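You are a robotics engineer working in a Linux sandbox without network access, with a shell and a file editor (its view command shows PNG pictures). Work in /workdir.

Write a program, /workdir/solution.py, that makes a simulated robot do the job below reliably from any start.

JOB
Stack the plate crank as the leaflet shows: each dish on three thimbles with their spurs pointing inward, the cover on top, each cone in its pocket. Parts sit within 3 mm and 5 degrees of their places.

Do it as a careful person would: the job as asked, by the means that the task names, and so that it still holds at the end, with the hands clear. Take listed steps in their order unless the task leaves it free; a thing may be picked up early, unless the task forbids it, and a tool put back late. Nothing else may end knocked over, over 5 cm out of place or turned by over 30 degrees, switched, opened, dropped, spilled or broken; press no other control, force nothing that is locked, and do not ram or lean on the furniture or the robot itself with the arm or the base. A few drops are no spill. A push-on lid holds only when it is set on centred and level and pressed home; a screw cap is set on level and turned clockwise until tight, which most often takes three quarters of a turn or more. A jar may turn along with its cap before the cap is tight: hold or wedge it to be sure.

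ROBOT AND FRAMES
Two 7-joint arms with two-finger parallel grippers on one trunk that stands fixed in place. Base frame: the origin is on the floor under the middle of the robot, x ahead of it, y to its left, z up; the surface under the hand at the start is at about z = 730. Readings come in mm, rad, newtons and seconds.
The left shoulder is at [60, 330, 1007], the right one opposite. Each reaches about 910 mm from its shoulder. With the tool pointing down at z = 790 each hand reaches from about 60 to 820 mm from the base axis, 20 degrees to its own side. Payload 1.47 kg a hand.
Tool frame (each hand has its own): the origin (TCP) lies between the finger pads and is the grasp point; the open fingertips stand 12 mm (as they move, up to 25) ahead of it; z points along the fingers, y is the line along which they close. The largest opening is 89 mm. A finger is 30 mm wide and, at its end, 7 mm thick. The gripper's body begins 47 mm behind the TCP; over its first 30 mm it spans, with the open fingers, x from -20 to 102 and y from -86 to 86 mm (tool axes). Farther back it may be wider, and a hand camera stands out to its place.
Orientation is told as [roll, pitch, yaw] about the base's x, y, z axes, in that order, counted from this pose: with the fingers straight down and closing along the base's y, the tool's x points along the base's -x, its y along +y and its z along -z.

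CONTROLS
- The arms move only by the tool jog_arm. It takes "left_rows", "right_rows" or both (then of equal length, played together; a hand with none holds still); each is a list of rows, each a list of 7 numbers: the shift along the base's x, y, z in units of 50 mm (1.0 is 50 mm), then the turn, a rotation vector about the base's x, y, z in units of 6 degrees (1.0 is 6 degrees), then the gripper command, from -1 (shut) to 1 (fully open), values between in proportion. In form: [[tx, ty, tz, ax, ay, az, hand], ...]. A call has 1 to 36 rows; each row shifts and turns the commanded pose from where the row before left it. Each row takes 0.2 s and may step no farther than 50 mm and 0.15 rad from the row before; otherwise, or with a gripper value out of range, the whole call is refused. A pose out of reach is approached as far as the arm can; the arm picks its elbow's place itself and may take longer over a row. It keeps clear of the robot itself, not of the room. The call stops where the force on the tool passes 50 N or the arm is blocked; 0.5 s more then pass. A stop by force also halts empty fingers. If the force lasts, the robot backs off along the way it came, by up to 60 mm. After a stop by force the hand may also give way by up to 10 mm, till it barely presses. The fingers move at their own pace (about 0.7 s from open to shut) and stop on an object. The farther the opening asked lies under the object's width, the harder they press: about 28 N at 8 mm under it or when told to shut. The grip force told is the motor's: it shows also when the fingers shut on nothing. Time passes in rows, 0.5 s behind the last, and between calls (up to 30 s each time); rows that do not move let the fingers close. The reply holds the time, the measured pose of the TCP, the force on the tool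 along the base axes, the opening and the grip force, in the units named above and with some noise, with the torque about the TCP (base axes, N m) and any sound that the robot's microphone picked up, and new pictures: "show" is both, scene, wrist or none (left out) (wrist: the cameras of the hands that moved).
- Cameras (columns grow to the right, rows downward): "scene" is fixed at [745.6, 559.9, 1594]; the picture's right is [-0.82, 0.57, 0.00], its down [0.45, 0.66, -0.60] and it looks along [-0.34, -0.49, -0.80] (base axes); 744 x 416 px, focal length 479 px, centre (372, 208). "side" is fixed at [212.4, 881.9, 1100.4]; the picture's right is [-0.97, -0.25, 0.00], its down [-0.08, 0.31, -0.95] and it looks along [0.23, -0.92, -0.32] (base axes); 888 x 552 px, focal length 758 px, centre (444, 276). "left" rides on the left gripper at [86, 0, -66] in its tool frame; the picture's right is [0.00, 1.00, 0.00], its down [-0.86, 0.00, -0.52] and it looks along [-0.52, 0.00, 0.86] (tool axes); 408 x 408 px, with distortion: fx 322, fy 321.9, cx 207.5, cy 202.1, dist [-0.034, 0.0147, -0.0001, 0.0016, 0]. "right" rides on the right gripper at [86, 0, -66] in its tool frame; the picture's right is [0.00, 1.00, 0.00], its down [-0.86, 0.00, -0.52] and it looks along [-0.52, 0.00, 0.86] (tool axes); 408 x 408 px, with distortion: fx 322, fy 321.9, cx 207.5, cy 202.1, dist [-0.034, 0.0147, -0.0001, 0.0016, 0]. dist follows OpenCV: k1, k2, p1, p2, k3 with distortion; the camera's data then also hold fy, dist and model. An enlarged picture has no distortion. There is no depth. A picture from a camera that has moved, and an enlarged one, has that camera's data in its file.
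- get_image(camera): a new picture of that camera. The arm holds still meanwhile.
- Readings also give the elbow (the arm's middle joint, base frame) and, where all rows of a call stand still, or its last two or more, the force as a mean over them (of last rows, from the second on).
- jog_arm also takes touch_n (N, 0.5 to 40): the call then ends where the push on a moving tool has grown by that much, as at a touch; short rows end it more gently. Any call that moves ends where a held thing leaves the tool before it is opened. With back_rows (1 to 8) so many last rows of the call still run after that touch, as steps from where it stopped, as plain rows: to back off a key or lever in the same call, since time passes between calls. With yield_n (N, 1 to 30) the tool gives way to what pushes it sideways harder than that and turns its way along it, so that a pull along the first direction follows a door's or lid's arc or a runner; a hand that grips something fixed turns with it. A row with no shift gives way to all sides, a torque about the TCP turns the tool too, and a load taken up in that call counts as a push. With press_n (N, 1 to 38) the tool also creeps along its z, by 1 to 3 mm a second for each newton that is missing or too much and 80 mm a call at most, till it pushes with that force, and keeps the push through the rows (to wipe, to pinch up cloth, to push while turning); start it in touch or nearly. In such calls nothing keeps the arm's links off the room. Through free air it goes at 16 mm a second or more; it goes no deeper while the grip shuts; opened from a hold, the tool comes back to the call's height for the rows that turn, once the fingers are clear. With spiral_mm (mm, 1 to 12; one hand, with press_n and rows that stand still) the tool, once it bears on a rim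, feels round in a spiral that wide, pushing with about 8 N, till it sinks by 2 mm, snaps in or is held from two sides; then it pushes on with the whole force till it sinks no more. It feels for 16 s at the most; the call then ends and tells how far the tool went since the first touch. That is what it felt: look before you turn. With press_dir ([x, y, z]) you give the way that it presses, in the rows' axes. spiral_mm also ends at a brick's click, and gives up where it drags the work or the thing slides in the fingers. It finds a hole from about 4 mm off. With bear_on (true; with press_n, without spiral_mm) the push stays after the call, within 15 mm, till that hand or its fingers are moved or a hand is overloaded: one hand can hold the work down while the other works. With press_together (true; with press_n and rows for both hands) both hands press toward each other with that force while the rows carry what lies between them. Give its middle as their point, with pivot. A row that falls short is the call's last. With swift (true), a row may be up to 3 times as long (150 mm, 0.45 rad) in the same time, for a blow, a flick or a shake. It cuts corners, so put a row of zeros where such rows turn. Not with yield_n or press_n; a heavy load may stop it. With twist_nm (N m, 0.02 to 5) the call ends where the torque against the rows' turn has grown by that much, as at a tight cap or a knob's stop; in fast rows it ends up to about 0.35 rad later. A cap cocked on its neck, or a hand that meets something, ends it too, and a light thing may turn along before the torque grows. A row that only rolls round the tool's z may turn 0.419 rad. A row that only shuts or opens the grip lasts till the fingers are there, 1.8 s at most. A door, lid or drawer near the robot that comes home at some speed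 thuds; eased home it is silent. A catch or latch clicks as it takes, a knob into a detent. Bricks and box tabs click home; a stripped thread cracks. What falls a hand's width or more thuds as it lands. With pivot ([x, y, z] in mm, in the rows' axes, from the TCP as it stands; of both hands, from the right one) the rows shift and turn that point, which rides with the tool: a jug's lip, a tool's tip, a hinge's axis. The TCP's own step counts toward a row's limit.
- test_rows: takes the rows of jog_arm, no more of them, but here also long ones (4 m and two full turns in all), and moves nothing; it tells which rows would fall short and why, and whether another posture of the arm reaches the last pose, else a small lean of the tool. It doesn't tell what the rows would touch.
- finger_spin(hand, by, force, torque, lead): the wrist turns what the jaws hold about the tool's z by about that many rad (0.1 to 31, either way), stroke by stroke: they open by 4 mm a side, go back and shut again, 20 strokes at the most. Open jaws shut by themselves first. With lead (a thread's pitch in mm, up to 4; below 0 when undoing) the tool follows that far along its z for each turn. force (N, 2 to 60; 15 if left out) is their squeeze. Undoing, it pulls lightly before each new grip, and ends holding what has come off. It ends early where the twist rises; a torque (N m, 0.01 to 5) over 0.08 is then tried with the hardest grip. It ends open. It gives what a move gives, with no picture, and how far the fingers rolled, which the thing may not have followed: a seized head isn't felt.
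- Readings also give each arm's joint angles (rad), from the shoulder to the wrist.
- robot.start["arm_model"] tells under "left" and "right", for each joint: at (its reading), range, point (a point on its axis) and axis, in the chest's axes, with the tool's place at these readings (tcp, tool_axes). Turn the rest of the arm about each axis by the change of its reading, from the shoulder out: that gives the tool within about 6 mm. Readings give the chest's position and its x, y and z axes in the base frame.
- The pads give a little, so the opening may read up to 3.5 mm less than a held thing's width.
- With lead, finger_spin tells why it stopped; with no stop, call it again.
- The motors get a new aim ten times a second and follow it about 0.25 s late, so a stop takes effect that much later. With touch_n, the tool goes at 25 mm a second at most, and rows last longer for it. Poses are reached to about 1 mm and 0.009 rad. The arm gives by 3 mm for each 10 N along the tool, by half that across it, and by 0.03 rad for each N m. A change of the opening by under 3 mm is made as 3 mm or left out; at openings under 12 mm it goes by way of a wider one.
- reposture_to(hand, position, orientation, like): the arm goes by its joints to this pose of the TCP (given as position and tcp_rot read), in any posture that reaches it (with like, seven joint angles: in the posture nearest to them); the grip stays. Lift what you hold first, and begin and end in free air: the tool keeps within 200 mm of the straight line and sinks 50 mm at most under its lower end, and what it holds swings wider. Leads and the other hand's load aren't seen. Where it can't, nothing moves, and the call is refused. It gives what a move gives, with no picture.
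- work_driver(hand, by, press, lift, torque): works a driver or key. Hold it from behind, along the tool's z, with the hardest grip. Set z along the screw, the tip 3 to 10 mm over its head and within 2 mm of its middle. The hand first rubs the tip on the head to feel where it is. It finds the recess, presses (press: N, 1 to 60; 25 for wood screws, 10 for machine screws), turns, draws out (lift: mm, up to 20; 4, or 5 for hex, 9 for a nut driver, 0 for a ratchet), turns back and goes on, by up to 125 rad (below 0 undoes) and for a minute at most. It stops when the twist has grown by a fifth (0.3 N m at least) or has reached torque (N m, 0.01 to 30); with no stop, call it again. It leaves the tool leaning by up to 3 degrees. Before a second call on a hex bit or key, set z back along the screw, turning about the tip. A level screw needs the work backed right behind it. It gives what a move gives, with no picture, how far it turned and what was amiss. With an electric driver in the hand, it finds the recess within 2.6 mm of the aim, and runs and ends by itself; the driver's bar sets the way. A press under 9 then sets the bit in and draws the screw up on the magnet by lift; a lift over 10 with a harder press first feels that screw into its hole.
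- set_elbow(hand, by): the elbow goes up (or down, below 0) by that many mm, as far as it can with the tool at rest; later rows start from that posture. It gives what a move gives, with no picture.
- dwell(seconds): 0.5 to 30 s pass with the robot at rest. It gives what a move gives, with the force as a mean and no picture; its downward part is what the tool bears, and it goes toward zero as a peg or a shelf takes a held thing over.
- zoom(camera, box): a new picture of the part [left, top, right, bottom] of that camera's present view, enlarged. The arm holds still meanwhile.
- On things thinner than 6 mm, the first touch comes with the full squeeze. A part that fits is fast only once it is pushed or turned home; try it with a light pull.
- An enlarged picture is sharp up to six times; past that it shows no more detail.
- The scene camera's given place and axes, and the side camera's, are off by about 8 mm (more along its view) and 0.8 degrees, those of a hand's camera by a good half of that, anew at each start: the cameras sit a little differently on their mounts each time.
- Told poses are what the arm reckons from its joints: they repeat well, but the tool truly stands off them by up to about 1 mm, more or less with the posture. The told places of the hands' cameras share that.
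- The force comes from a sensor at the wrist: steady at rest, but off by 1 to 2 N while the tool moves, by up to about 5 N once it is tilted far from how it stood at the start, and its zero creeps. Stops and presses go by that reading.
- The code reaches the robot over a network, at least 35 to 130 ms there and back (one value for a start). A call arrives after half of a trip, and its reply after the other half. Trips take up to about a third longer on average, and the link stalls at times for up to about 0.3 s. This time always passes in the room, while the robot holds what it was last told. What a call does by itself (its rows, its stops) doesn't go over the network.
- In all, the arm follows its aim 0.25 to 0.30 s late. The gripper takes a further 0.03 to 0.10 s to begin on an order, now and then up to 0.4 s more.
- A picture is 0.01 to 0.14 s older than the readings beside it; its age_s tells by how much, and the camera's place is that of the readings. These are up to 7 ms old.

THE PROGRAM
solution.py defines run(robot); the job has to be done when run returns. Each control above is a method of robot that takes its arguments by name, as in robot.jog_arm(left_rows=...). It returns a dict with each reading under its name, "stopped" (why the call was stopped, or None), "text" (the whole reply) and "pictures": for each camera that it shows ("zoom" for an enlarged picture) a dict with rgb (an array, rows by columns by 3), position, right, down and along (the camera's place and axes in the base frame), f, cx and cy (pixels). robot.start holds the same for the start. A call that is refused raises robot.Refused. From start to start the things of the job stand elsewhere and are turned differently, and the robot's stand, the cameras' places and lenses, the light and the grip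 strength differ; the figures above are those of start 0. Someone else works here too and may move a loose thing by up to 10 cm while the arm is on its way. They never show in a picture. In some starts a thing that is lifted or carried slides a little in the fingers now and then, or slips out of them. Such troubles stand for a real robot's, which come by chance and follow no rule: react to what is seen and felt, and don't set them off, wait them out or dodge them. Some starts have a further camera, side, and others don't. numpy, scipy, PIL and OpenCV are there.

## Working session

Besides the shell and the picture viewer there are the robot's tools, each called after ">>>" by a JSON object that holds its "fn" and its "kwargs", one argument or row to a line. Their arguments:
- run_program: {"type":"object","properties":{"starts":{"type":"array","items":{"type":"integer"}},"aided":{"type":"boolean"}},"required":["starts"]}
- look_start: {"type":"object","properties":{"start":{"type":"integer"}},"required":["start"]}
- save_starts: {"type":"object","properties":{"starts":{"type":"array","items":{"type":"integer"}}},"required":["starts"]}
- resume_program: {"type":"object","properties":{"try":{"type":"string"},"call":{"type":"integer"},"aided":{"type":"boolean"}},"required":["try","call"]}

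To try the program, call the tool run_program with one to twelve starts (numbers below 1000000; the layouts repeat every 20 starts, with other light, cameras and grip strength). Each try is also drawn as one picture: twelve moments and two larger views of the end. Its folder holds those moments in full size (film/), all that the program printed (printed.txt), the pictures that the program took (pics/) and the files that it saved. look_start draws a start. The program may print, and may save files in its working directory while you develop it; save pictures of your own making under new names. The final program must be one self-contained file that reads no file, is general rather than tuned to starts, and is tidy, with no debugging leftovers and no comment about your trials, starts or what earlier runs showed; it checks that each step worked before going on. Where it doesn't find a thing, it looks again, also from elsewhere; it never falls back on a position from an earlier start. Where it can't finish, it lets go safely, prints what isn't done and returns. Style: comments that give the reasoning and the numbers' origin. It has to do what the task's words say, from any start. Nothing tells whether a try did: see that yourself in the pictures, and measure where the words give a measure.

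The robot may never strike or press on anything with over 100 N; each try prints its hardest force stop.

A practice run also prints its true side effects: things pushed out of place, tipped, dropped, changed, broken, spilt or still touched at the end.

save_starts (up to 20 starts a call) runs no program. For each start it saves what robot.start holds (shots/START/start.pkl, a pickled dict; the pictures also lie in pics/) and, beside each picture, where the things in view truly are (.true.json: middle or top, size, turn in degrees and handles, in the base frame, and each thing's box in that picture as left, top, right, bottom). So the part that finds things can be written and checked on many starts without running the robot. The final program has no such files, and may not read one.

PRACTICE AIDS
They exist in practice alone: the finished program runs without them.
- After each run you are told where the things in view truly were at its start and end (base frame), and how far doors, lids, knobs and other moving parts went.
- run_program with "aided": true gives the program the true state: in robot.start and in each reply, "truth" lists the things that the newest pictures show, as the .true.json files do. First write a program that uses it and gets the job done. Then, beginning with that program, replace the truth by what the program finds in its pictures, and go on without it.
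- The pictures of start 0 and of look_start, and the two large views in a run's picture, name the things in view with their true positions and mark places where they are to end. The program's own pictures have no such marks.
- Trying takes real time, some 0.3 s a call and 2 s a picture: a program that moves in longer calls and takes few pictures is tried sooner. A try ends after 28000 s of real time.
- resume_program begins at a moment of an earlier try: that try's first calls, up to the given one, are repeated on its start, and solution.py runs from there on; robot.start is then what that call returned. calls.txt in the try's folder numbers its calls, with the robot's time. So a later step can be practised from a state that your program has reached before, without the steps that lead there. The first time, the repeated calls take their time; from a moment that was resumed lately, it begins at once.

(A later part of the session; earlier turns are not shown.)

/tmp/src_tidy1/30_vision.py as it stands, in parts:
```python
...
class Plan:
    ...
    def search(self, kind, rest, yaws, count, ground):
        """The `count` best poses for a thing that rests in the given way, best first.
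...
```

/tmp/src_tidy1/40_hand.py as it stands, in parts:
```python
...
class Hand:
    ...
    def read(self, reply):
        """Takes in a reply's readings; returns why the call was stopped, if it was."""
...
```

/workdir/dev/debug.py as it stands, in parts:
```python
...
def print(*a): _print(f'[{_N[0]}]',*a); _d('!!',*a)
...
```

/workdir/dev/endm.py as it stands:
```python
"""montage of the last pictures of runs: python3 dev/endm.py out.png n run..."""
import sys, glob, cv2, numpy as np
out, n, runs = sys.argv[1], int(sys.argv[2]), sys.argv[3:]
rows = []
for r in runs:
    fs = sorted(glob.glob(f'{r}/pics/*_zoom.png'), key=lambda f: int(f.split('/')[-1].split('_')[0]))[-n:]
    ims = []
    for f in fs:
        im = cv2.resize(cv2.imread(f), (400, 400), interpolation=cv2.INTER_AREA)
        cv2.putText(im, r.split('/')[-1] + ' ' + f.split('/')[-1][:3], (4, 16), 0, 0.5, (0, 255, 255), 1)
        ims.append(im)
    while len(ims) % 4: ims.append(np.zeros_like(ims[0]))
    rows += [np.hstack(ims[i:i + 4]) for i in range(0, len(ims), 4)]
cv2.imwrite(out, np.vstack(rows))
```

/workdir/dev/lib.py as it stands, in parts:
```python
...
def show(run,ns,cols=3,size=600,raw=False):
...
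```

>>> {"fn": "run_program", "kwargs": {
  "starts": [76,77],
  "aided": true
}}

```text
start 76: the program ran to its end; ended at 862 s after 521 calls; force stops 0; side effects: none; picture: runs/032_start76/film.png
truly, at the start (base frame, mm): crank base middle [391.0, 19.0, 754.0], turned 124.0 degrees; kiln thimble middle [270.0, -142.0, 761.0], turned 107.0 degrees; kiln thimble middle [360.0, -145.0, 761.0], turned 132.0 degrees; kiln thimble middle [434.0, -144.0, 761.0], turned 119.0 degrees; glazed dish middle [262.0, 407.0, 750.0], turned -78.0 degrees; kiln thimble middle [283.0, -213.0, 761.0], turned 106.0 degrees; kiln thimble middle [344.0, -221.0, 761.0], turned 113.0 degrees; kiln thimble middle [498.0, -153.0, 761.0], turned -117.0 degrees; glazed dish middle [424.0, 211.0, 750.0], turned -90.0 degrees; kiln thimble middle [283.0, -287.0, 761.0], turned 117.0 degrees; kiln thimble middle [334.0, -313.0, 761.0], turned -15.0 degrees; kiln thimble middle [409.0, -291.0, 761.0], turned 7.0 degrees; glazed dish middle [299.0, 211.0, 750.0], turned -90.0 degrees; kiln thimble middle [299.0, -380.0, 761.0], turned -133.0 degrees; kiln thimble middle [574.0, -281.0, 761.0], turned -105.0 degrees; kiln thimble middle [388.0, -368.0, 761.0], turned -15.0 degrees
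truly, at the end (base frame, mm): crank base middle [388.0, 14.0, 754.0], turned 124.0 degrees; kiln thimble middle [420.0, -16.0, 777.0], turned 63.0 degrees; kiln thimble middle [373.0, 54.0, 777.0], turned -176.0 degrees; kiln thimble middle [335.0, -22.0, 777.0], turned -56.0 degrees; glazed dish middle [377.0, 6.0, 775.0], turned -119.0 degrees; kiln thimble middle [421.0, -16.0, 807.0], turned 64.0 degrees; kiln thimble middle [336.0, -21.0, 807.0], turned -56.0 degrees; kiln thimble middle [373.0, 54.0, 807.0], turned -176.0 degrees; glazed dish middle [376.0, 5.0, 805.0], turned 127.0 degrees; kiln thimble middle [374.0, 54.0, 837.0], turned -175.0 degrees; kiln thimble middle [421.0, -15.0, 837.0], turned 63.0 degrees; kiln thimble middle [336.0, -22.0, 837.0], turned -57.0 degrees; glazed dish middle [377.0, 5.0, 835.0], turned 51.0 degrees; kiln thimble middle [421.0, -16.0, 867.0], turned 63.0 degrees; kiln thimble middle [374.0, 54.0, 867.0], turned -175.0 degrees; kiln thimble middle [336.0, -22.0, 867.0], turned -57.0 degrees
[380] pretended cover
[402] pretended yellow cone
[422] Trying again: the right hand ended 5 mm from its goal (out of reach).
[519] The crank is stacked.

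start 77: the program ran to its end; ended at 926 s after 545 calls; force stops 0; side effects: none; picture: runs/032_start77/film.png
truly, at the start (base frame, mm): crank base middle [466.0, -35.0, 754.0], turned -90.0 degrees; kiln thimble middle [376.0, -196.0, 761.0], turned 95.0 degrees; kiln thimble middle [455.0, -189.0, 761.0], turned -148.0 degrees; kiln thimble middle [553.0, -213.0, 761.0], turned -105.0 degrees; glazed dish middle [344.0, 335.0, 750.0], turned 11.0 degrees; kiln thimble middle [601.0, -126.0, 761.0], turned -85.0 degrees; kiln thimble middle [455.0, -274.0, 761.0], turned 143.0 degrees; kiln thimble middle [512.0, -276.0, 761.0], turned -163.0 degrees; glazed dish middle [515.0, 155.0, 750.0], turned -90.0 degrees; kiln thimble middle [339.0, -301.0, 761.0], turned -22.0 degrees; kiln thimble middle [467.0, -377.0, 761.0], turned 59.0 degrees; kiln thimble middle [619.0, -445.0, 761.0], turned -88.0 degrees; glazed dish middle [381.0, 150.0, 750.0], turned -111.0 degrees; kiln thimble middle [422.0, -449.0, 761.0], turned 171.0 degrees; kiln thimble middle [670.0, -303.0, 761.0], turned -161.0 degrees; kiln thimble middle [418.0, -347.0, 761.0], turned 173.0 degrees
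truly, at the end (base frame, mm): crank base middle [467.0, -35.0, 754.0], turned -90.0 degrees; kiln thimble middle [457.0, 8.0, 777.0], turned -150.0 degrees; kiln thimble middle [531.0, -35.0, 777.0], turned 89.0 degrees; kiln thimble middle [458.0, -77.0, 807.0], turned -31.0 degrees; glazed dish middle [482.0, -35.0, 775.0], turned -93.0 degrees; kiln thimble middle [457.0, -77.0, 777.0], turned -30.0 degrees; kiln thimble middle [531.0, -35.0, 807.0], turned 90.0 degrees; kiln thimble middle [458.0, 8.0, 807.0], turned -150.0 degrees; glazed dish middle [481.0, -35.0, 805.0], turned -134.0 degrees; kiln thimble middle [530.0, -35.0, 837.0], turned 90.0 degrees; kiln thimble middle [458.0, -78.0, 867.0], turned -30.0 degrees; kiln thimble middle [457.0, 7.0, 867.0], turned -150.0 degrees; glazed dish middle [481.0, -35.0, 835.0], turned -80.0 degrees; kiln thimble middle [530.0, -35.0, 867.0], turned 90.0 degrees; kiln thimble middle [457.0, 8.0, 837.0], turned -150.0 degrees; kiln thimble middle [457.0, -77.0, 837.0], turned -30.0 degrees
[189] Trying again: the thimble sits 0.2 mm and 4.9 degrees off its place.
[395] pretended cover
[422] pretended yellow cone
[543] The crank is stacked.
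```

```bash
cd /workdir && grep -n "" runs/032_start76/debug.txt | awk -F'[][ ]' '$2>=378' | cut -c1-210 | grep -v "measure_stack.*d(-\?0\.[0-9],-\?0\.[0-9]," | head -120; echo; awk -F'[][ ]' '$2>=165 && $2<=215' runs/032_start77/debug.txt | cut -c1-200; python3 dev/endm.py pics/a.png 4 runs/032_start76 runs/032_start77
```

```text
290:[378 617s]   fingers 18 18.4 [0.2 0.6 0.2]
294:[380 618s]   check v70 white dish q0.78 (381.1,9.8,857.2) y35.4 t0.5 d(0.4,-0.6,0.2|-0.1,-0.6,0.0) n1
295:[380 618s] !! pretended cover
296:[383 624s] plan orange cone (532.8,-371.3,742.2) y53.1 t0.1 right cost 5.0 to (475.3,23.6,758.0) y35.3 t0.0 L15/15 w21 az16 lean-15 at[ 6. -1. 36.] tw 74/11 1.2s
297:[386 630s]   sight v71 orange cone q0.82 (531.3,-372.2,742.0) y54.7 t0.1 d(-1.5,-0.9,-0.0|-0.1,-0.0,1.5) n18
298:[388 635s]   feel False d(0.0,0.3,0.1|-0.1,-0.0,0.1) [0.4 0.  0.5] 32.8
299:[389 636s]   fingers 0 21.2 [ 0.4 -0.1  0.5]
300:[394 643s]   measure_held v72 orange cone q0.76 (475.6,24.2,803.3) y35.3 t2.0 d(0.8,-0.3,-0.4|-0.0,2.1,-0.1) n1
301:[394 643s]   measure_held v72 orange cone q0.77 (476.7,25.7,804.2) y35.0 t3.1 d(2.4,-0.4,-1.7|-0.1,3.1,0.2) n27
302:[394 643s]   measure_stack v72 base q0.57 L1540 (378.4,9.1,740.9) y34.6 t0.0 d(-2.1,-1.3,-1.1|-0.0,-0.0,-0.7)
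303:[394 643s]   measure_stack v72 base q0.57 L1535 (378.3,9.8,741.1) y34.4 t0.0 d(-2.2,-0.6,-0.9|-0.0,-0.0,-0.9)
305:[395 645s]   fingers 0 20.8 [ 0.3 -0.5  0.6]
306:[397 648s] STOP stopped in row 7 (right hand): the force on the tool changed by as much as was asked; the commanded pose now lies on the row's line, as far along as the tool got [([479.8, 24.9, 797.8], 20.8
307:[397 648s]   feel True d(0.3,-0.2,8.2|0.2,-0.0,0.3) [-0.1 -0.7  0.7] 20.8
308:[398 650s] STOP stopped in row 5 (right hand): the force on the tool changed by as much as was asked; the commanded pose now lies on the row's line, as far along as the tool got [([479.5, 24.8, 797.4], 20.8
309:[398 650s]   feel True d(-0.0,-0.3,9.3|0.2,-0.0,0.3) [-0.1 -0.7  0.9] 20.8
310:[399 657s] SPIRAL ] right joints allow a turn about the tool's z of: [3.665, -3.316] the right tool went since the first touch: [-1.7, -2.9, -4.2] chest position: [-0.1, -0.2, 1006.9] chest axes: [[1.0, 0.0
311:[400 658s]   fingers 31 31.6 [ 0.2 -0.4  0.5]
312:[402 659s]   measure_stack v73 base q0.67 L890 (377.5,7.3,741.2) y33.9 t0.0 d(-0.7,-2.2,-0.8|-0.0,0.0,-0.6)
313:[402 659s]   measure_stack v73 base q0.68 L884 (377.5,7.3,741.2) y33.8 t0.0 d(-0.7,-2.1,-0.8|-0.0,0.0,-0.7)
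315:[402 659s]   check v73 orange cone q0.74 (471.0,17.6,757.4) y36.1 t0.4 d(-1.5,-0.3,0.4|-0.2,-0.4,2.3) n1
316:[402 659s] !! pretended yellow cone
317:[403 659s] plan purple cone (559.0,-189.3,743.3) y-119.4 t0.1 right cost 5.9 to (423.5,91.0,758.0) y33.8 t0.0 L8/8 w21 az16 lean-8 at[17.  2. 34.] tw -118/1 1.6s
318:[407 670s]   sight v74 purple cone q0.86 (558.6,-188.4,742.0) y-117.9 t0.1 d(-0.4,1.0,-0.0|0.0,-0.0,1.5) n18
319:[409 675s]   feel False d(0.4,0.3,0.2|0.1,0.1,0.1) [ 0.2 -0.5  0.2] 31.6
320:[410 676s]   fingers 0 20.8 [ 0.2 -0.3  0. ]
321:[415 685s]   measure_held v75 purple cone q0.68 (423.6,90.2,802.9) y33.9 t0.2 d(-0.5,-0.1,-0.3|-0.3,0.1,0.1) n1
322:[415 685s]   measure_held v75 purple cone q0.66 (423.8,90.6,803.2) y33.8 t0.5 d(-0.2,-0.2,-0.7|-0.3,-0.4,0.2) n27
323:[415 685s]   measure_stack v75 base q0.57 L1482 (378.1,8.4,741.8) y33.9 t0.0 d(0.7,1.2,-0.2|-0.0,0.0,0.1)
324:[415 685s]   measure_stack v75 base q0.58 L1479 (378.2,8.4,741.9) y33.9 t0.0 d(0.7,1.2,-0.1|-0.0,0.0,0.1)
326:[416 687s]   fingers 0 20.8 [ 0.2 -0.4  0.2]
327:[418 690s] STOP stopped in row 8 (right hand): the force on the tool changed by as much as was asked; the commanded pose now lies on the row's line, as far along as the tool got [([436.6, 103.7, 795.4], 20.
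328:[418 690s]   feel True d(-0.2,0.0,6.3|0.1,0.1,0.1) [-0.1 -0.8  0.7] 20.8
329:[419 692s] STOP stopped in row 5 (right hand): the force on the tool changed by as much as was asked; the commanded pose now lies on the row's line, as far along as the tool got [([436.4, 103.6, 794.9], 20.
330:[419 692s]   feel True d(-0.4,-0.1,7.3|0.1,0.0,0.1) [-0.5 -0.8  0.3] 20.8
331:[420 710s] SPIRAL ] right joints allow a turn about the tool's z of: [3.491, -3.491] the right tool went since the first touch: [-2.7, -2.5, -0.2] chest position: [0.0, -0.2, 1006.9] chest axes: [[1.0, 0.0,
332:[421 711s]   fingers 31 32.0 [ 0.4 -0.7  0.4]
333:[422 712s] !! Trying again: the right hand ended 5 mm from its goal (out of reach).
334:[423 712s] plan purple cone (424.1,92.3,757.7) y33.9 t0.0 right cost 13.5 to (423.5,91.0,758.0) y33.8 t0.0 L22/22 w21 az-16 lean-22 at[ 9. -0. 36.] tw -31/-31 1.2s
335:[427 718s]   sight v76 purple cone q0.82 (421.3,90.2,758.3) y32.9 t0.6 d(-2.8,-2.1,0.5|-0.2,0.6,-1.0) n18
336:[429 723s]   feel False d(0.4,-0.1,0.3|0.1,0.1,-0.0) [ 0.  -0.2  0.3] 31.6
337:[430 724s]   fingers 0 20.8 [ 0.2 -0.2  0.4]
338:[433 726s]   measure_held v77 purple cone q0.76 (423.1,91.1,803.7) y34.0 t0.7 d(-0.8,-0.3,0.4|0.0,0.9,-0.2) n1
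339:[433 726s]   measure_held v77 purple cone q0.75 (422.6,90.9,803.2) y34.1 t1.8 d(-1.2,-0.2,1.1|-0.1,2.0,-0.2) n27
340:[433 726s]   measure_stack v77 base q0.50 L1794 (375.2,5.3,741.6) y34.4 t0.0 d(-2.2,-1.9,-0.4|0.0,0.0,0.6)
341:[433 726s]   measure_stack v77 base q0.50 L1782 (375.8,5.1,741.9) y34.7 t0.0 d(-1.6,-2.1,-0.1|0.0,0.0,0.8)
343:[434 728s]   fingers 0 20.8 [-0.2 -0.4  0.4]
344:[436 732s] STOP stopped in row 10 (right hand): the force on the tool changed by as much as was asked; the commanded pose now lies on the row's line, as far along as the tool got [([430.0, 95.1, 794.8], 20.
345:[436 732s]   feel True d(-0.2,0.2,3.4|-0.2,-0.0,0.2) [ 0.4 -0.4  1.3] 20.8
346:[437 734s]   fingers 31 31.6 [ 0.1 -0.3  0.7]
350:[439 734s]   check v78 purple cone q0.80 (420.6,89.8,758.3) y34.6 t0.2 d(0.1,0.1,0.5|-0.1,0.1,0.3) n1
351:[446 742s]   measure_stack v81 base q0.49 L2975 (376.9,6.0,742.3) y34.4 t0.1 d(1.6,0.9,0.3|-0.0,0.1,-0.1)
352:[446 742s]   measure_stack v81 base q0.49 L2977 (376.9,6.0,742.3) y34.4 t0.1 d(1.7,0.9,0.3|-0.0,0.1,-0.1)
354:[446 742s]   <genexpr> v79 cover q0.14 (376.7,4.6,877.3) y33.5 t0.5 d(1.4,-0.5,-0.7|0.4,-0.3,-1.0) n1
355:[446 742s]   <genexpr> v80 cover q0.16 (375.3,4.1,878.1) y33.8 t0.2 d(0.1,-1.0,0.1|-0.1,-0.2,-0.7) n1
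356:[446 742s]   <genexpr> v81 cover q0.13 (376.0,2.6,878.3) y34.3 t0.4 d(0.7,-2.6,0.3|0.4,-0.0,-0.2) n1
357:[472 774s] stock 13s cover [575. 357. 744.], yellow cone [ 503. -295.  742.]
358:[473 774s] plan cover (575.1,356.8,743.8) y78.2 t0.5 left cost 0.0 to (375.2,5.2,878.0) y34.5 t0.0 L1/0 w25.5 az-60 lean0 at[ 0.  0. 36.] tw 15/20 0.1s
359:[477 793s]   sight v92 cover q0.76 (573.7,358.0,742.6) y78.5 t0.3 d(-1.4,1.3,-1.2|0.2,-0.7,0.3) n1
360:[479 797s]   feel False d(-0.2,0.1,0.5|0.1,0.2,-0.1) [0.  0.6 0.1] 40.4
361:[480 799s]   fingers 0 25.6 [-0.1  0.8  0.6]
362:[484 804s]   measure_held v93 cover q0.70 (375.6,4.3,922.9) y34.9 t0.2 d(0.0,0.1,-0.2|-0.1,-0.1,-0.1) n1
363:[484 804s]   measure_held v93 cover q0.70 (375.6,4.3,922.9) y34.9 t0.2 d(0.0,0.1,-0.2|-0.1,-0.1,-0.1) n27
364:[484 804s]   measure_stack v93 base q0.57 L2445 (377.3,5.7,742.0) y34.9 t0.1 d(2.0,0.6,-0.0|0.0,-0.0,0.4)
365:[484 804s]   measure_stack v93 base q0.57 L2447 (377.3,5.7,742.0) y34.9 t0.0 d(2.1,0.5,-0.0|0.0,-0.0,0.4)
367:[485 807s]   fingers 0 25.6 [-0.2  0.7 -0.3]
368:[487 811s] STOP stopped in row 12 (left hand): the force on the tool changed by as much as was asked; the commanded pose now lies on the row's line, as far along as the tool got [([377.3, 5.1, 913.6], 25.6)
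369:[487 811s]   feel True d(0.6,-0.2,3.3|-0.1,0.0,-0.0) [-0.2  0.7  0.4] 25.6
370:[488 812s]   fingers 35.5 35.6 [0.  0.6 0.2]
371:[490 813s]   measure_stack v94 base q0.60 L2381 (377.7,5.8,741.9) y35.0 t0.1 d(2.5,0.7,-0.1|0.1,-0.0,0.5)
372:[490 813s]   measure_stack v94 base q0.60 L2380 (377.8,5.8,741.9) y35.1 t0.1 d(2.5,0.7,-0.1|0.1,-0.0,0.6)
374:[490 813s]   check v94 cover q0.71 (378.3,5.4,878.7) y34.8 t0.4 d(0.5,-0.2,0.9|-0.3,-0.3,-0.2) n1
375:[493 820s] plan yellow cone (503.4,-295.3,742.4) y-32.8 t0.2 right cost 8.9 to (447.3,54.7,758.0) y35.0 t0.0 L8/8 w21 az16 lean-8 at[17.  2. 34.] tw -20/6 1.2s
376:[496 824s]   sight v95 yellow cone q0.88 (501.8,-294.7,741.8) y-35.1 t0.1 d(-1.6,0.6,-0.2|0.0,0.1,-2.2) n18
377:[498 829s]   feel False d(0.1,-0.7,0.3|0.2,-0.0,0.1) [ 0.4 -0.5  0.4] 31.2
378:[499 830s]   fingers 0 21.2 [ 0.2 -0.4  0.4]
379:[504 838s]   measure_held v96 yellow cone q0.75 (446.8,54.6,803.5) y35.0 t0.9 d(-0.2,-0.1,-0.4|-0.3,0.7,0.0) n1
380:[504 838s]   measure_held v96 yellow cone q0.76 (447.1,54.9,803.9) y34.8 t0.9 d(0.1,-0.1,-0.7|-0.4,0.8,0.2) n27
381:[504 838s]   measure_stack v96 base q0.56 L1797 (375.8,5.4,742.0) y34.2 t0.1 d(-2.0,-0.5,-0.0|-0.1,-0.0,-0.8)
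382:[504 838s]   measure_stack v96 base q0.56 L1797 (375.7,5.4,741.8) y34.2 t0.1 d(-2.0,-0.5,-0.2|-0.0,-0.0,-0.8)
384:[505 840s]   fingers 0 20.8 [ 0.1 -0.6  0.3]
385:[507 843s] STOP stopped in row 8 (right hand): the force on the tool changed by as much as was asked; the commanded pose now lies on the row's line, as far along as the tool got [([459.3, 65.4, 796.0], 20.8
386:[507 843s]   feel True d(-0.0,0.1,6.6|-0.0,0.1,0.1) [-0.2 -0.3  0.8] 20.8
387:[508 845s] STOP stopped in row 5 (right hand): the force on the tool changed by as much as was asked; the commanded pose now lies on the row's line, as far along as the tool got [([459.2, 65.4, 792.2], 20.8
388:[508 845s]   feel True d(-0.1,0.1,4.3|-0.0,0.1,0.1) [ 0.2 -0.4  1. ] 20.8
389:[509 846s]   fingers 31 32.0 [ 0.4 -0.5  0.8]
393:[511 847s]   check v97 yellow cone q0.73 (446.4,53.4,758.4) y34.3 t0.3 d(0.3,0.4,0.4|0.1,-0.2,0.0) n1
394:[519 856s]   measure_stack v100 base q0.51 L3045 (377.5,5.8,741.7) y34.2 t0.1 d(1.8,0.3,-0.3|0.0,0.1,0.0)
395:[519 856s]   measure_stack v100 base q0.51 L3045 (377.5,5.8,741.7) y34.2 t0.1 d(1.8,0.3,-0.3|0.0,0.1,0.0)
397:[519 856s]   <genexpr> v98 cover q0.66 (378.3,4.4,877.7) y34.1 t0.5 d(2.5,-1.1,-0.3|-0.2,-0.5,-0.1) n1
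398:[519 856s] !! The crank is stacked.

[165 276s]   measure_held v33 thimble q0.64 (451.8,-85.0,832.8) y60.4 t0.5 d(-0.2,-0.1,0.2|-0.0,0.2,-0.3) n1
[165 276s]   measure_held v33 thimble q0.64 (451.6,-85.0,832.6) y60.4 t0.6 d(-0.3,-0.1,0.4|0.0,0.3,-0.3) n27
[165 276s]   measure_stack v33 base q0.76 L911 (481.8,-34.7,741.8) y-180.0 t0.0 d(0.5,0.4,-0.2|0.0,0.0,0.0)
[165 276s]   measure_stack v33 base q0.76 L911 (481.8,-34.7,741.8) y-180.0 t0.0 d(0.5,0.5,-0.2|0.0,0.0,0.0)
[165 276s]   measure_stack v33 base q0.76 L911 (481.8,-34.7,741.7) y-180.0 t0.1 d(-0.0,-0.0,-0.1|0.0,0.0,0.0)
[166 277s]   fingers 0 22.0 [ 0.4 -0.4 -0.1]
[168 281s] STOP stopped in row 12 (right hand): the force on the tool changed by as much as was asked; the commanded pose now lies on the row's line, as far along as the tool got [([453.8, -85.0, 824.
[168 281s]   feel True d(-0.1,0.1,2.3|0.1,-0.1,-0.2) [0.1 0.  0.1] 22.0
[169 282s]   fingers 32 32.9 [ 0.2 -0.3  0.3]
[171 283s]   measure_stack v34 base q0.77 L648 (481.5,-34.7,742.0) y-180.0 t0.0 d(0.2,0.5,0.0|0.0,0.0,0.0)
[171 283s]   measure_stack v34 base q0.77 L649 (481.9,-34.7,742.2) y180.0 t0.0 d(0.6,0.5,0.2|-0.0,0.0,-0.0)
[171 283s]   measure_stack v34 base q0.77 L648 (481.6,-34.6,742.1) y-180.0 t0.0 d(-0.3,0.0,-0.1|0.0,0.0,0.1)
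[171 283s]   check v34 thimble q0.68 (453.3,-84.7,788.0) y60.0 t0.3 d(0.7,0.2,-0.1|-0.1,-0.3,-0.0) n1
[172 283s] plan thimble (460.7,-267.1,742.2) y-126.5 t0.0 right cost 0.9 to (539.3,-35.1,788.0) y-180.0 t0.0 L0/0 w22 az90 lean0 at[ 0.  0. 37.] tw -45/-122 0.1s
[176 288s]   sight v35 thimble q0.70 (460.1,-266.8,742.0) y-127.3 t0.0 d(-0.6,0.3,-0.0|-0.0,0.0,-0.9) n18
[178 293s]   feel False d(-0.0,0.1,0.8|-0.0,0.1,-0.2) [ 0.2 -0.1  0.5] 36.8
[179 294s]   fingers 0 22.0 [ 0.2 -0.2  0.5]
[183 299s]   measure_held v36 thimble q0.56 (538.9,-35.2,832.6) y-174.3 t0.3 d(-0.2,-0.2,-0.2|-0.1,0.2,-5.4) n1
[183 299s]   measure_held v36 thimble q0.54 (538.8,-35.1,832.6) y-179.6 t0.3 d(-0.3,-0.2,-0.1|-0.2,0.1,-0.1) n27
[183 299s]   measure_stack v36 base q0.67 L724 (482.4,-35.2,742.5) y-179.7 t0.0 d(1.1,-0.0,0.5|0.0,0.0,0.3)
[183 299s]   measure_stack v36 base q0.68 L721 (482.0,-34.8,741.9) y-179.8 t0.0 d(0.7,0.3,-0.1|0.0,0.0,0.2)
[183 299s]   measure_stack v36 base q0.68 L724 (482.3,-35.1,742.3) y-179.7 t0.0 d(0.3,-0.3,0.4|0.0,0.0,0.1)
[184 300s]   fingers 0 22.0 [0.2 0.  0.4]
[186 304s] STOP stopped in row 12 (right hand): the force on the tool changed by as much as was asked; the commanded pose now lies on the row's line, as far along as the tool got [([540.1, -35.0, 824.
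[186 304s]   feel True d(-0.1,0.1,2.0|-0.1,-0.1,0.0) [0.3 0.2 0.6] 22.0
[187 305s]   fingers 32 32.5 [0.1 0.2 0.3]
[189 306s]   measure_stack v37 base q0.73 L381 (482.3,-35.1,741.8) y-179.8 t0.0 d(0.9,0.1,-0.2|0.0,0.0,0.2)
[189 306s]   measure_stack v37 base q0.72 L382 (482.3,-35.1,741.9) y-179.7 t0.0 d(1.0,0.0,-0.1|0.0,0.0,0.3)
[189 306s]   measure_stack v37 base q0.73 L381 (482.3,-35.0,741.8) y-179.7 t0.0 d(0.0,0.0,-0.1|0.0,0.0,0.0)
[189 306s]   check v37 thimble q0.68 (540.5,-34.7,787.9) y175.3 t0.1 d(0.2,0.2,0.0|0.1,-0.1,-4.9) n1
[189 306s] !! Trying again: the thimble sits 0.2 mm and 4.9 degrees off its place.
[190 306s] plan thimble (540.5,-34.7,787.9) y175.3 t0.1 right cost 0.3 to (539.3,-35.1,788.0) y-180.0 t0.0 L0/0 w22 az-60 lean0 at[ 0.  0. 37.] tw 84/88 0.1s
[195 317s]   sight v38 thimble q0.75 (540.1,-35.2,788.2) y175.6 t0.2 d(-0.4,-0.5,0.3|0.1,0.2,0.3) n18
[197 321s]   feel False d(-0.3,0.1,0.7|-0.2,0.2,0.1) [0.3 0.1 0.4] 36.4
[198 322s]   fingers 0 22.0 [-0.1 -0.4  0.5]
[201 325s]   measure_held v39 thimble q0.53 (539.8,-35.3,833.5) y179.5 t0.2 d(-0.1,-0.2,-0.1|-0.0,0.1,0.5) n1
[201 325s]   measure_held v39 thimble q0.54 (539.7,-35.3,833.5) y179.6 t0.2 d(-0.1,-0.2,-0.1|-0.0,0.1,0.4) n27
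[201 325s]   measure_stack v39 base q0.75 L600 (482.2,-34.9,741.6) y179.6 t0.0 d(0.9,0.2,-0.4|0.0,0.0,-0.4)
[201 325s]   measure_stack v39 base q0.75 L599 (482.2,-34.8,741.8) y179.4 t0.0 d(0.9,0.4,-0.2|0.0,0.0,-0.6)
[201 325s]   measure_stack v39 base q0.75 L603 (482.2,-34.8,741.7) y179.4 t0.0 d(0.0,-0.1,-0.1|0.0,0.0,0.0)
[202 326s]   fingers 0 22.0 [ 0.2 -0.1 -0.1]
[204 330s] STOP stopped in row 12 (right hand): the force on the tool changed by as much as was asked; the commanded pose now lies on the row's line, as far along as the tool got [([540.2, -34.9, 825.
[204 330s]   feel True d(-0.0,0.1,3.1|0.0,-0.2,0.0) [ 0.1 -0.1  0.6] 22.0
[205 331s]   fingers 32 32.9 [ 0.3 -0.2  0.2]
[207 332s]   measure_stack v40 base q0.73 L350 (482.3,-34.8,741.2) y179.7 t0.0 d(0.9,0.4,-0.8|-0.0,0.0,-0.3)
[207 332s]   measure_stack v40 base q0.74 L345 (482.3,-34.6,741.4) y179.5 t0.0 d(0.9,0.5,-0.6|-0.0,0.0,-0.5)
[207 332s]   measure_stack v40 base q0.75 L348 (482.4,-34.9,740.9) y179.7 t0.0 d(0.1,-0.2,-0.5|-0.0,0.0,0.1)
[207 332s]   check v40 thimble q0.74 (540.4,-34.9,787.6) y179.9 t0.4 d(0.1,0.1,0.4|0.3,0.2,0.2) n1
[208 332s] plan thimble (509.9,-267.1,742.2) y-73.4 t0.0 right cost 0.1 to (452.3,15.1,788.0) y-60.0 t0.0 L0/0 w22 az60 lean0 at[ 0.  0. 37.] tw -21/-41 0.1s
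[212 339s]   sight v41 thimble q0.71 (509.1,-266.9,742.0) y-73.5 t0.0 d(-0.8,0.2,-0.0|-0.0,-0.0,-0.1) n18
[214 344s]   feel False d(0.8,0.2,0.7|-0.1,0.2,-0.0) [0.2 0.1 0.4] 36.8
[215 346s]   fingers 0 22.0 [0.3 0.1 0.2]
```

View /workdir/pics/a.png

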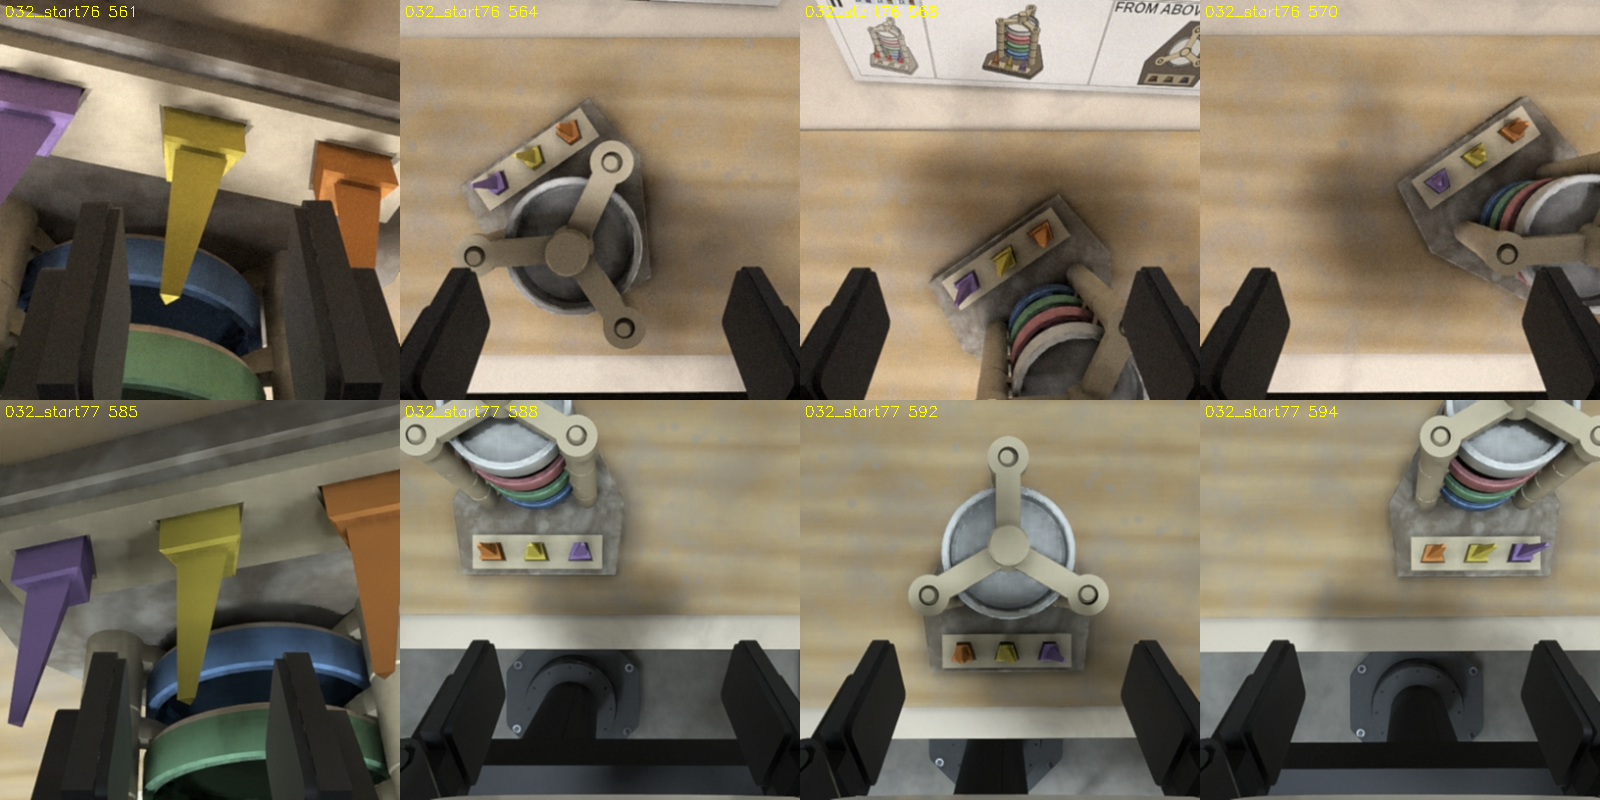

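```bash
cd /workdir && cat > /tmp/cs.py <<'EOF'
import glob,re
for p in sorted(glob.glob('/workdir/runs/0[23]*/debug.txt')):
    run=p.split('/')[-2]
    if run<'023' or run[:3] in('027','028','029'): continue
    L=open(p).read().split('\n'); out=[]
    plan=None
    for i,l in enumerate(L):
        if ' plan ' in l and 'cone' in l: plan=l
        if 'measure_held' in l and 'cone' in l and ' n1' == l[-3:] and 'measure_held' not in L[i-1]:
            fs=[];sp=''
            for m in L[i+1:i+16]:
                if 'feel' in m: fs.append(re.search(r'feel (\w+) d\(([^|]*)',m).group(2).split(',')[2])
                if 'SPIRAL' in m: sp='SP'+re.search(r'first touch: (\[[^]]*\])',m).group(1) if 'first touch' in m else 'SP?'
                if 'check' in m or ' plan ' in m: break
            if fs: out.append((re.search(r'(\w+) cone',l).group(1)[0],re.search(r'w\S+ az\S+ lean\S+',plan).group(0),'/'.join(fs),sp))
    print(run,' | '.join(' '.join(o) for o in out))
EOF
python3 /tmp/cs.py
```

```text
023_start40 o w21 az-17 lean-8 3.4  | y w21 az-17 lean-22 7.6 SP[-1.8, -4.3, -4.1] | p w21 az-17 lean-22 6.3 SP[1.0, -1.0, 0.1]
023_start43 o w21 az17 lean-8 3.7  | y w21 az17 lean-8 6.7 SP[-0.5, -2.1, -3.9] | p w21 az17 lean-8 4.0 
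023_start50 o w21 az-17 lean-8 7.2 SP[-3.2, -0.5, -0.2] | y w21 az17 lean-8 3.2  | p w21 az-17 lean-22 7.4 SP[-1.1, -1.4, -0.1]
023_start52 o w21 az17 lean-8 6.9 SP[-1.3, 1.4, -3.9] | y w21 az-17 lean-22 3.2  | p w21 az-17 lean-22 3.8 
023_start64 o w21 az17 lean-8 5.7 SP[0.0, 1.2, -0.1] | y w21 az17 lean-8 2.8  | p w21 az17 lean-8 2.8 
023_start66 o w21 az17 lean-8 4.1  | y w21 az-17 lean-22 3.1  | p w21 az17 lean-8 1.8 
023_start67 o w21 az17 lean-8 8.2 SP[-0.3, 0.0, -4.3] | y w21 az17 lean-8 3.0  | p w21 az17 lean-8 7.1 SP[-1.9, -0.4, -0.1]
023_start78 o w21 az-17 lean-8 3.3  | y w21 az-17 lean-22 2.8  | p w21 az-17 lean-22 7.9 SP[-1.2, -2.3, -3.8]
024_start41 o w21 az17 lean-8 3.4  | y w21 az17 lean-8 6.2 SP[-0.4, -3.5, -3.8] | p w21 az17 lean-8 6.1 SP[0.4, 0.3, -4.2]
024_start45 o w21 az-17 lean-8 8.0 SP[-1.9, -3.7, -4.0] | y w21 az17 lean-8 2.8  | p w21 az-17 lean-22 3.2 
024_start48 o w21 az17 lean-8 4.7  | y w21 az17 lean-8 6.2 SP[-1.4, -1.5, 0.1] | p w21 az17 lean-8 5.6 SP[-1.5, -6.2, 0.1]
024_start49 o w21 az-17 lean-8 2.5  | y w21 az-17 lean-22 3.1 
024_start53 o w21 az17 lean-8 3.8  | y w21 az17 lean-8 3.2  | p w21 az-17 lean-22 3.8 
024_start54 o w21 az-17 lean-8 2.9  | y w21 az17 lean-8 2.4  | p w21 az-17 lean-22 3.9 
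024_start55 o w21 az-17 lean-8 3.6  | y w21 az-17 lean-22 3.6  | p w21 az-17 lean-22 7.1 SP[1.3, -6.2, -4.1]
024_start56 o w21 az17 lean-8 4.1  | y w21 az17 lean-8 2.8  | p w21 az17 lean-8 6.2 SP[-1.0, -2.2, -4.4]
024_start57 o w21 az-17 lean-8 3.6  | y w21 az-17 lean-22 6.7 SP[-3.5, -3.6, 0.1] | p w21 az-17 lean-22 3.2 
024_start59 o w21 az-17 lean-8 3.7  | y w21 az-17 lean-22 3.1  | p w21 az-17 lean-22 4.1 
025_start28 p w21 az16 lean0 6.2/6.9 
025_start8 p w21 az-16 lean0 6.7/4.7 
026_start60 o w21 az-16 lean-8 7.4/5.3  | y w21 az-16 lean-22 6.7/4.6  | p w21 az-16 lean-22 7.8/5.4 
026_start61 o w21 az16 lean-8 7.5/9.2 SP[-2.3, -3.9, -4.5] | y w21 az16 lean-8 7.1/8.6 SP[-1.0, -1.5, -4.2] | p w21 az16 lean-8 6.4/7.9 SP[1.0, -0.6, -4.0]
026_start62 o w21 az-16 lean-8 2.7  | y w21 az-16 lean-22 3.3  | p w21 az16 lean-8 6.7/4.2 
026_start63 o w21 az16 lean-8 3.3  | y w21 az16 lean-8 5.8/3.7  | p w21 az16 lean-8 2.9 
026_start65 o w21 az-16 lean-8 3.0  | y w21 az16 lean-8 2.8  | p w21 az-16 lean-22 3.6 
026_start68 o w21 az16 lean-8 4.2  | y w21 az16 lean-8 6.8/8.2 SP[-0.5, -6.4, 0.1] | p w21 az16 lean-8 2.8 
026_start69 o w21 az-16 lean-8 3.5  | y w21 az-16 lean-22 3.0  | p w21 az16 lean-8 6.6/4.7 
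026_start70 o w21 az-16 lean-8 7.0/8.3 SP[-0.1, -2.6, 0.1] | y w21 az16 lean-8 3.2  | p w21 az16 lean-8 2.7 
026_start88 o w21 az16 lean-8 4.3  | y w21 az16 lean-8 3.0  | p w21 az16 lean-8 3.0 
026_start89 o w21 az-16 lean-8 6.9/4.4  | y w21 az-16 lean-22 6.4/4.5  | p w21 az16 lean-8 3.1 
031_start72 o w21 az16 lean-8 3.3  | y w21 az-16 lean-22 3.1  | p w21 az-16 lean-22 7.5/5.1 
031_start73 o w21 az-16 lean-8 3.4  | y w21 az-16 lean-22 2.8  | p w21 az-16 lean-22 7.4/8.8 SP[0.2, -0.4, -4.0]
031_start74 o w21 az-16 lean-8 2.7  | y w21 az16 lean-8 2.3  | p w21 az-16 lean-22 6.0/5.7 
031_start75 o w21 az-16 lean-8 2.9  | y w21 az-16 lean-22 2.9  | p w21 az-16 lean-22 7.2/4.7 
032_start76 o w21 az16 lean-15 8.2/9.3 SP[-1.7, -2.9, -4.2] | p w21 az16 lean-8 6.3/7.3 SP[-2.7, -2.5, -0.2] | p w21 az-16 lean-22 3.4  | y w21 az16 lean-8 6.6/4.3 
032_start77 o w21 az-16 lean-8 3.4  | p w21 az-16 lean-22 3.2  | y w21 az-16 lean-22 2.6 
```

```bash
cd /workdir && python3 dev/lib.py 032_start76 72,73,75,77 4 500 2>/dev/null; python3 - <<'EOF'
exec(open('/workdir/dev/lib.py').read())
show('032_start76',[72,75],2,760,raw=True)
EOF
```

```text
(no output)
```

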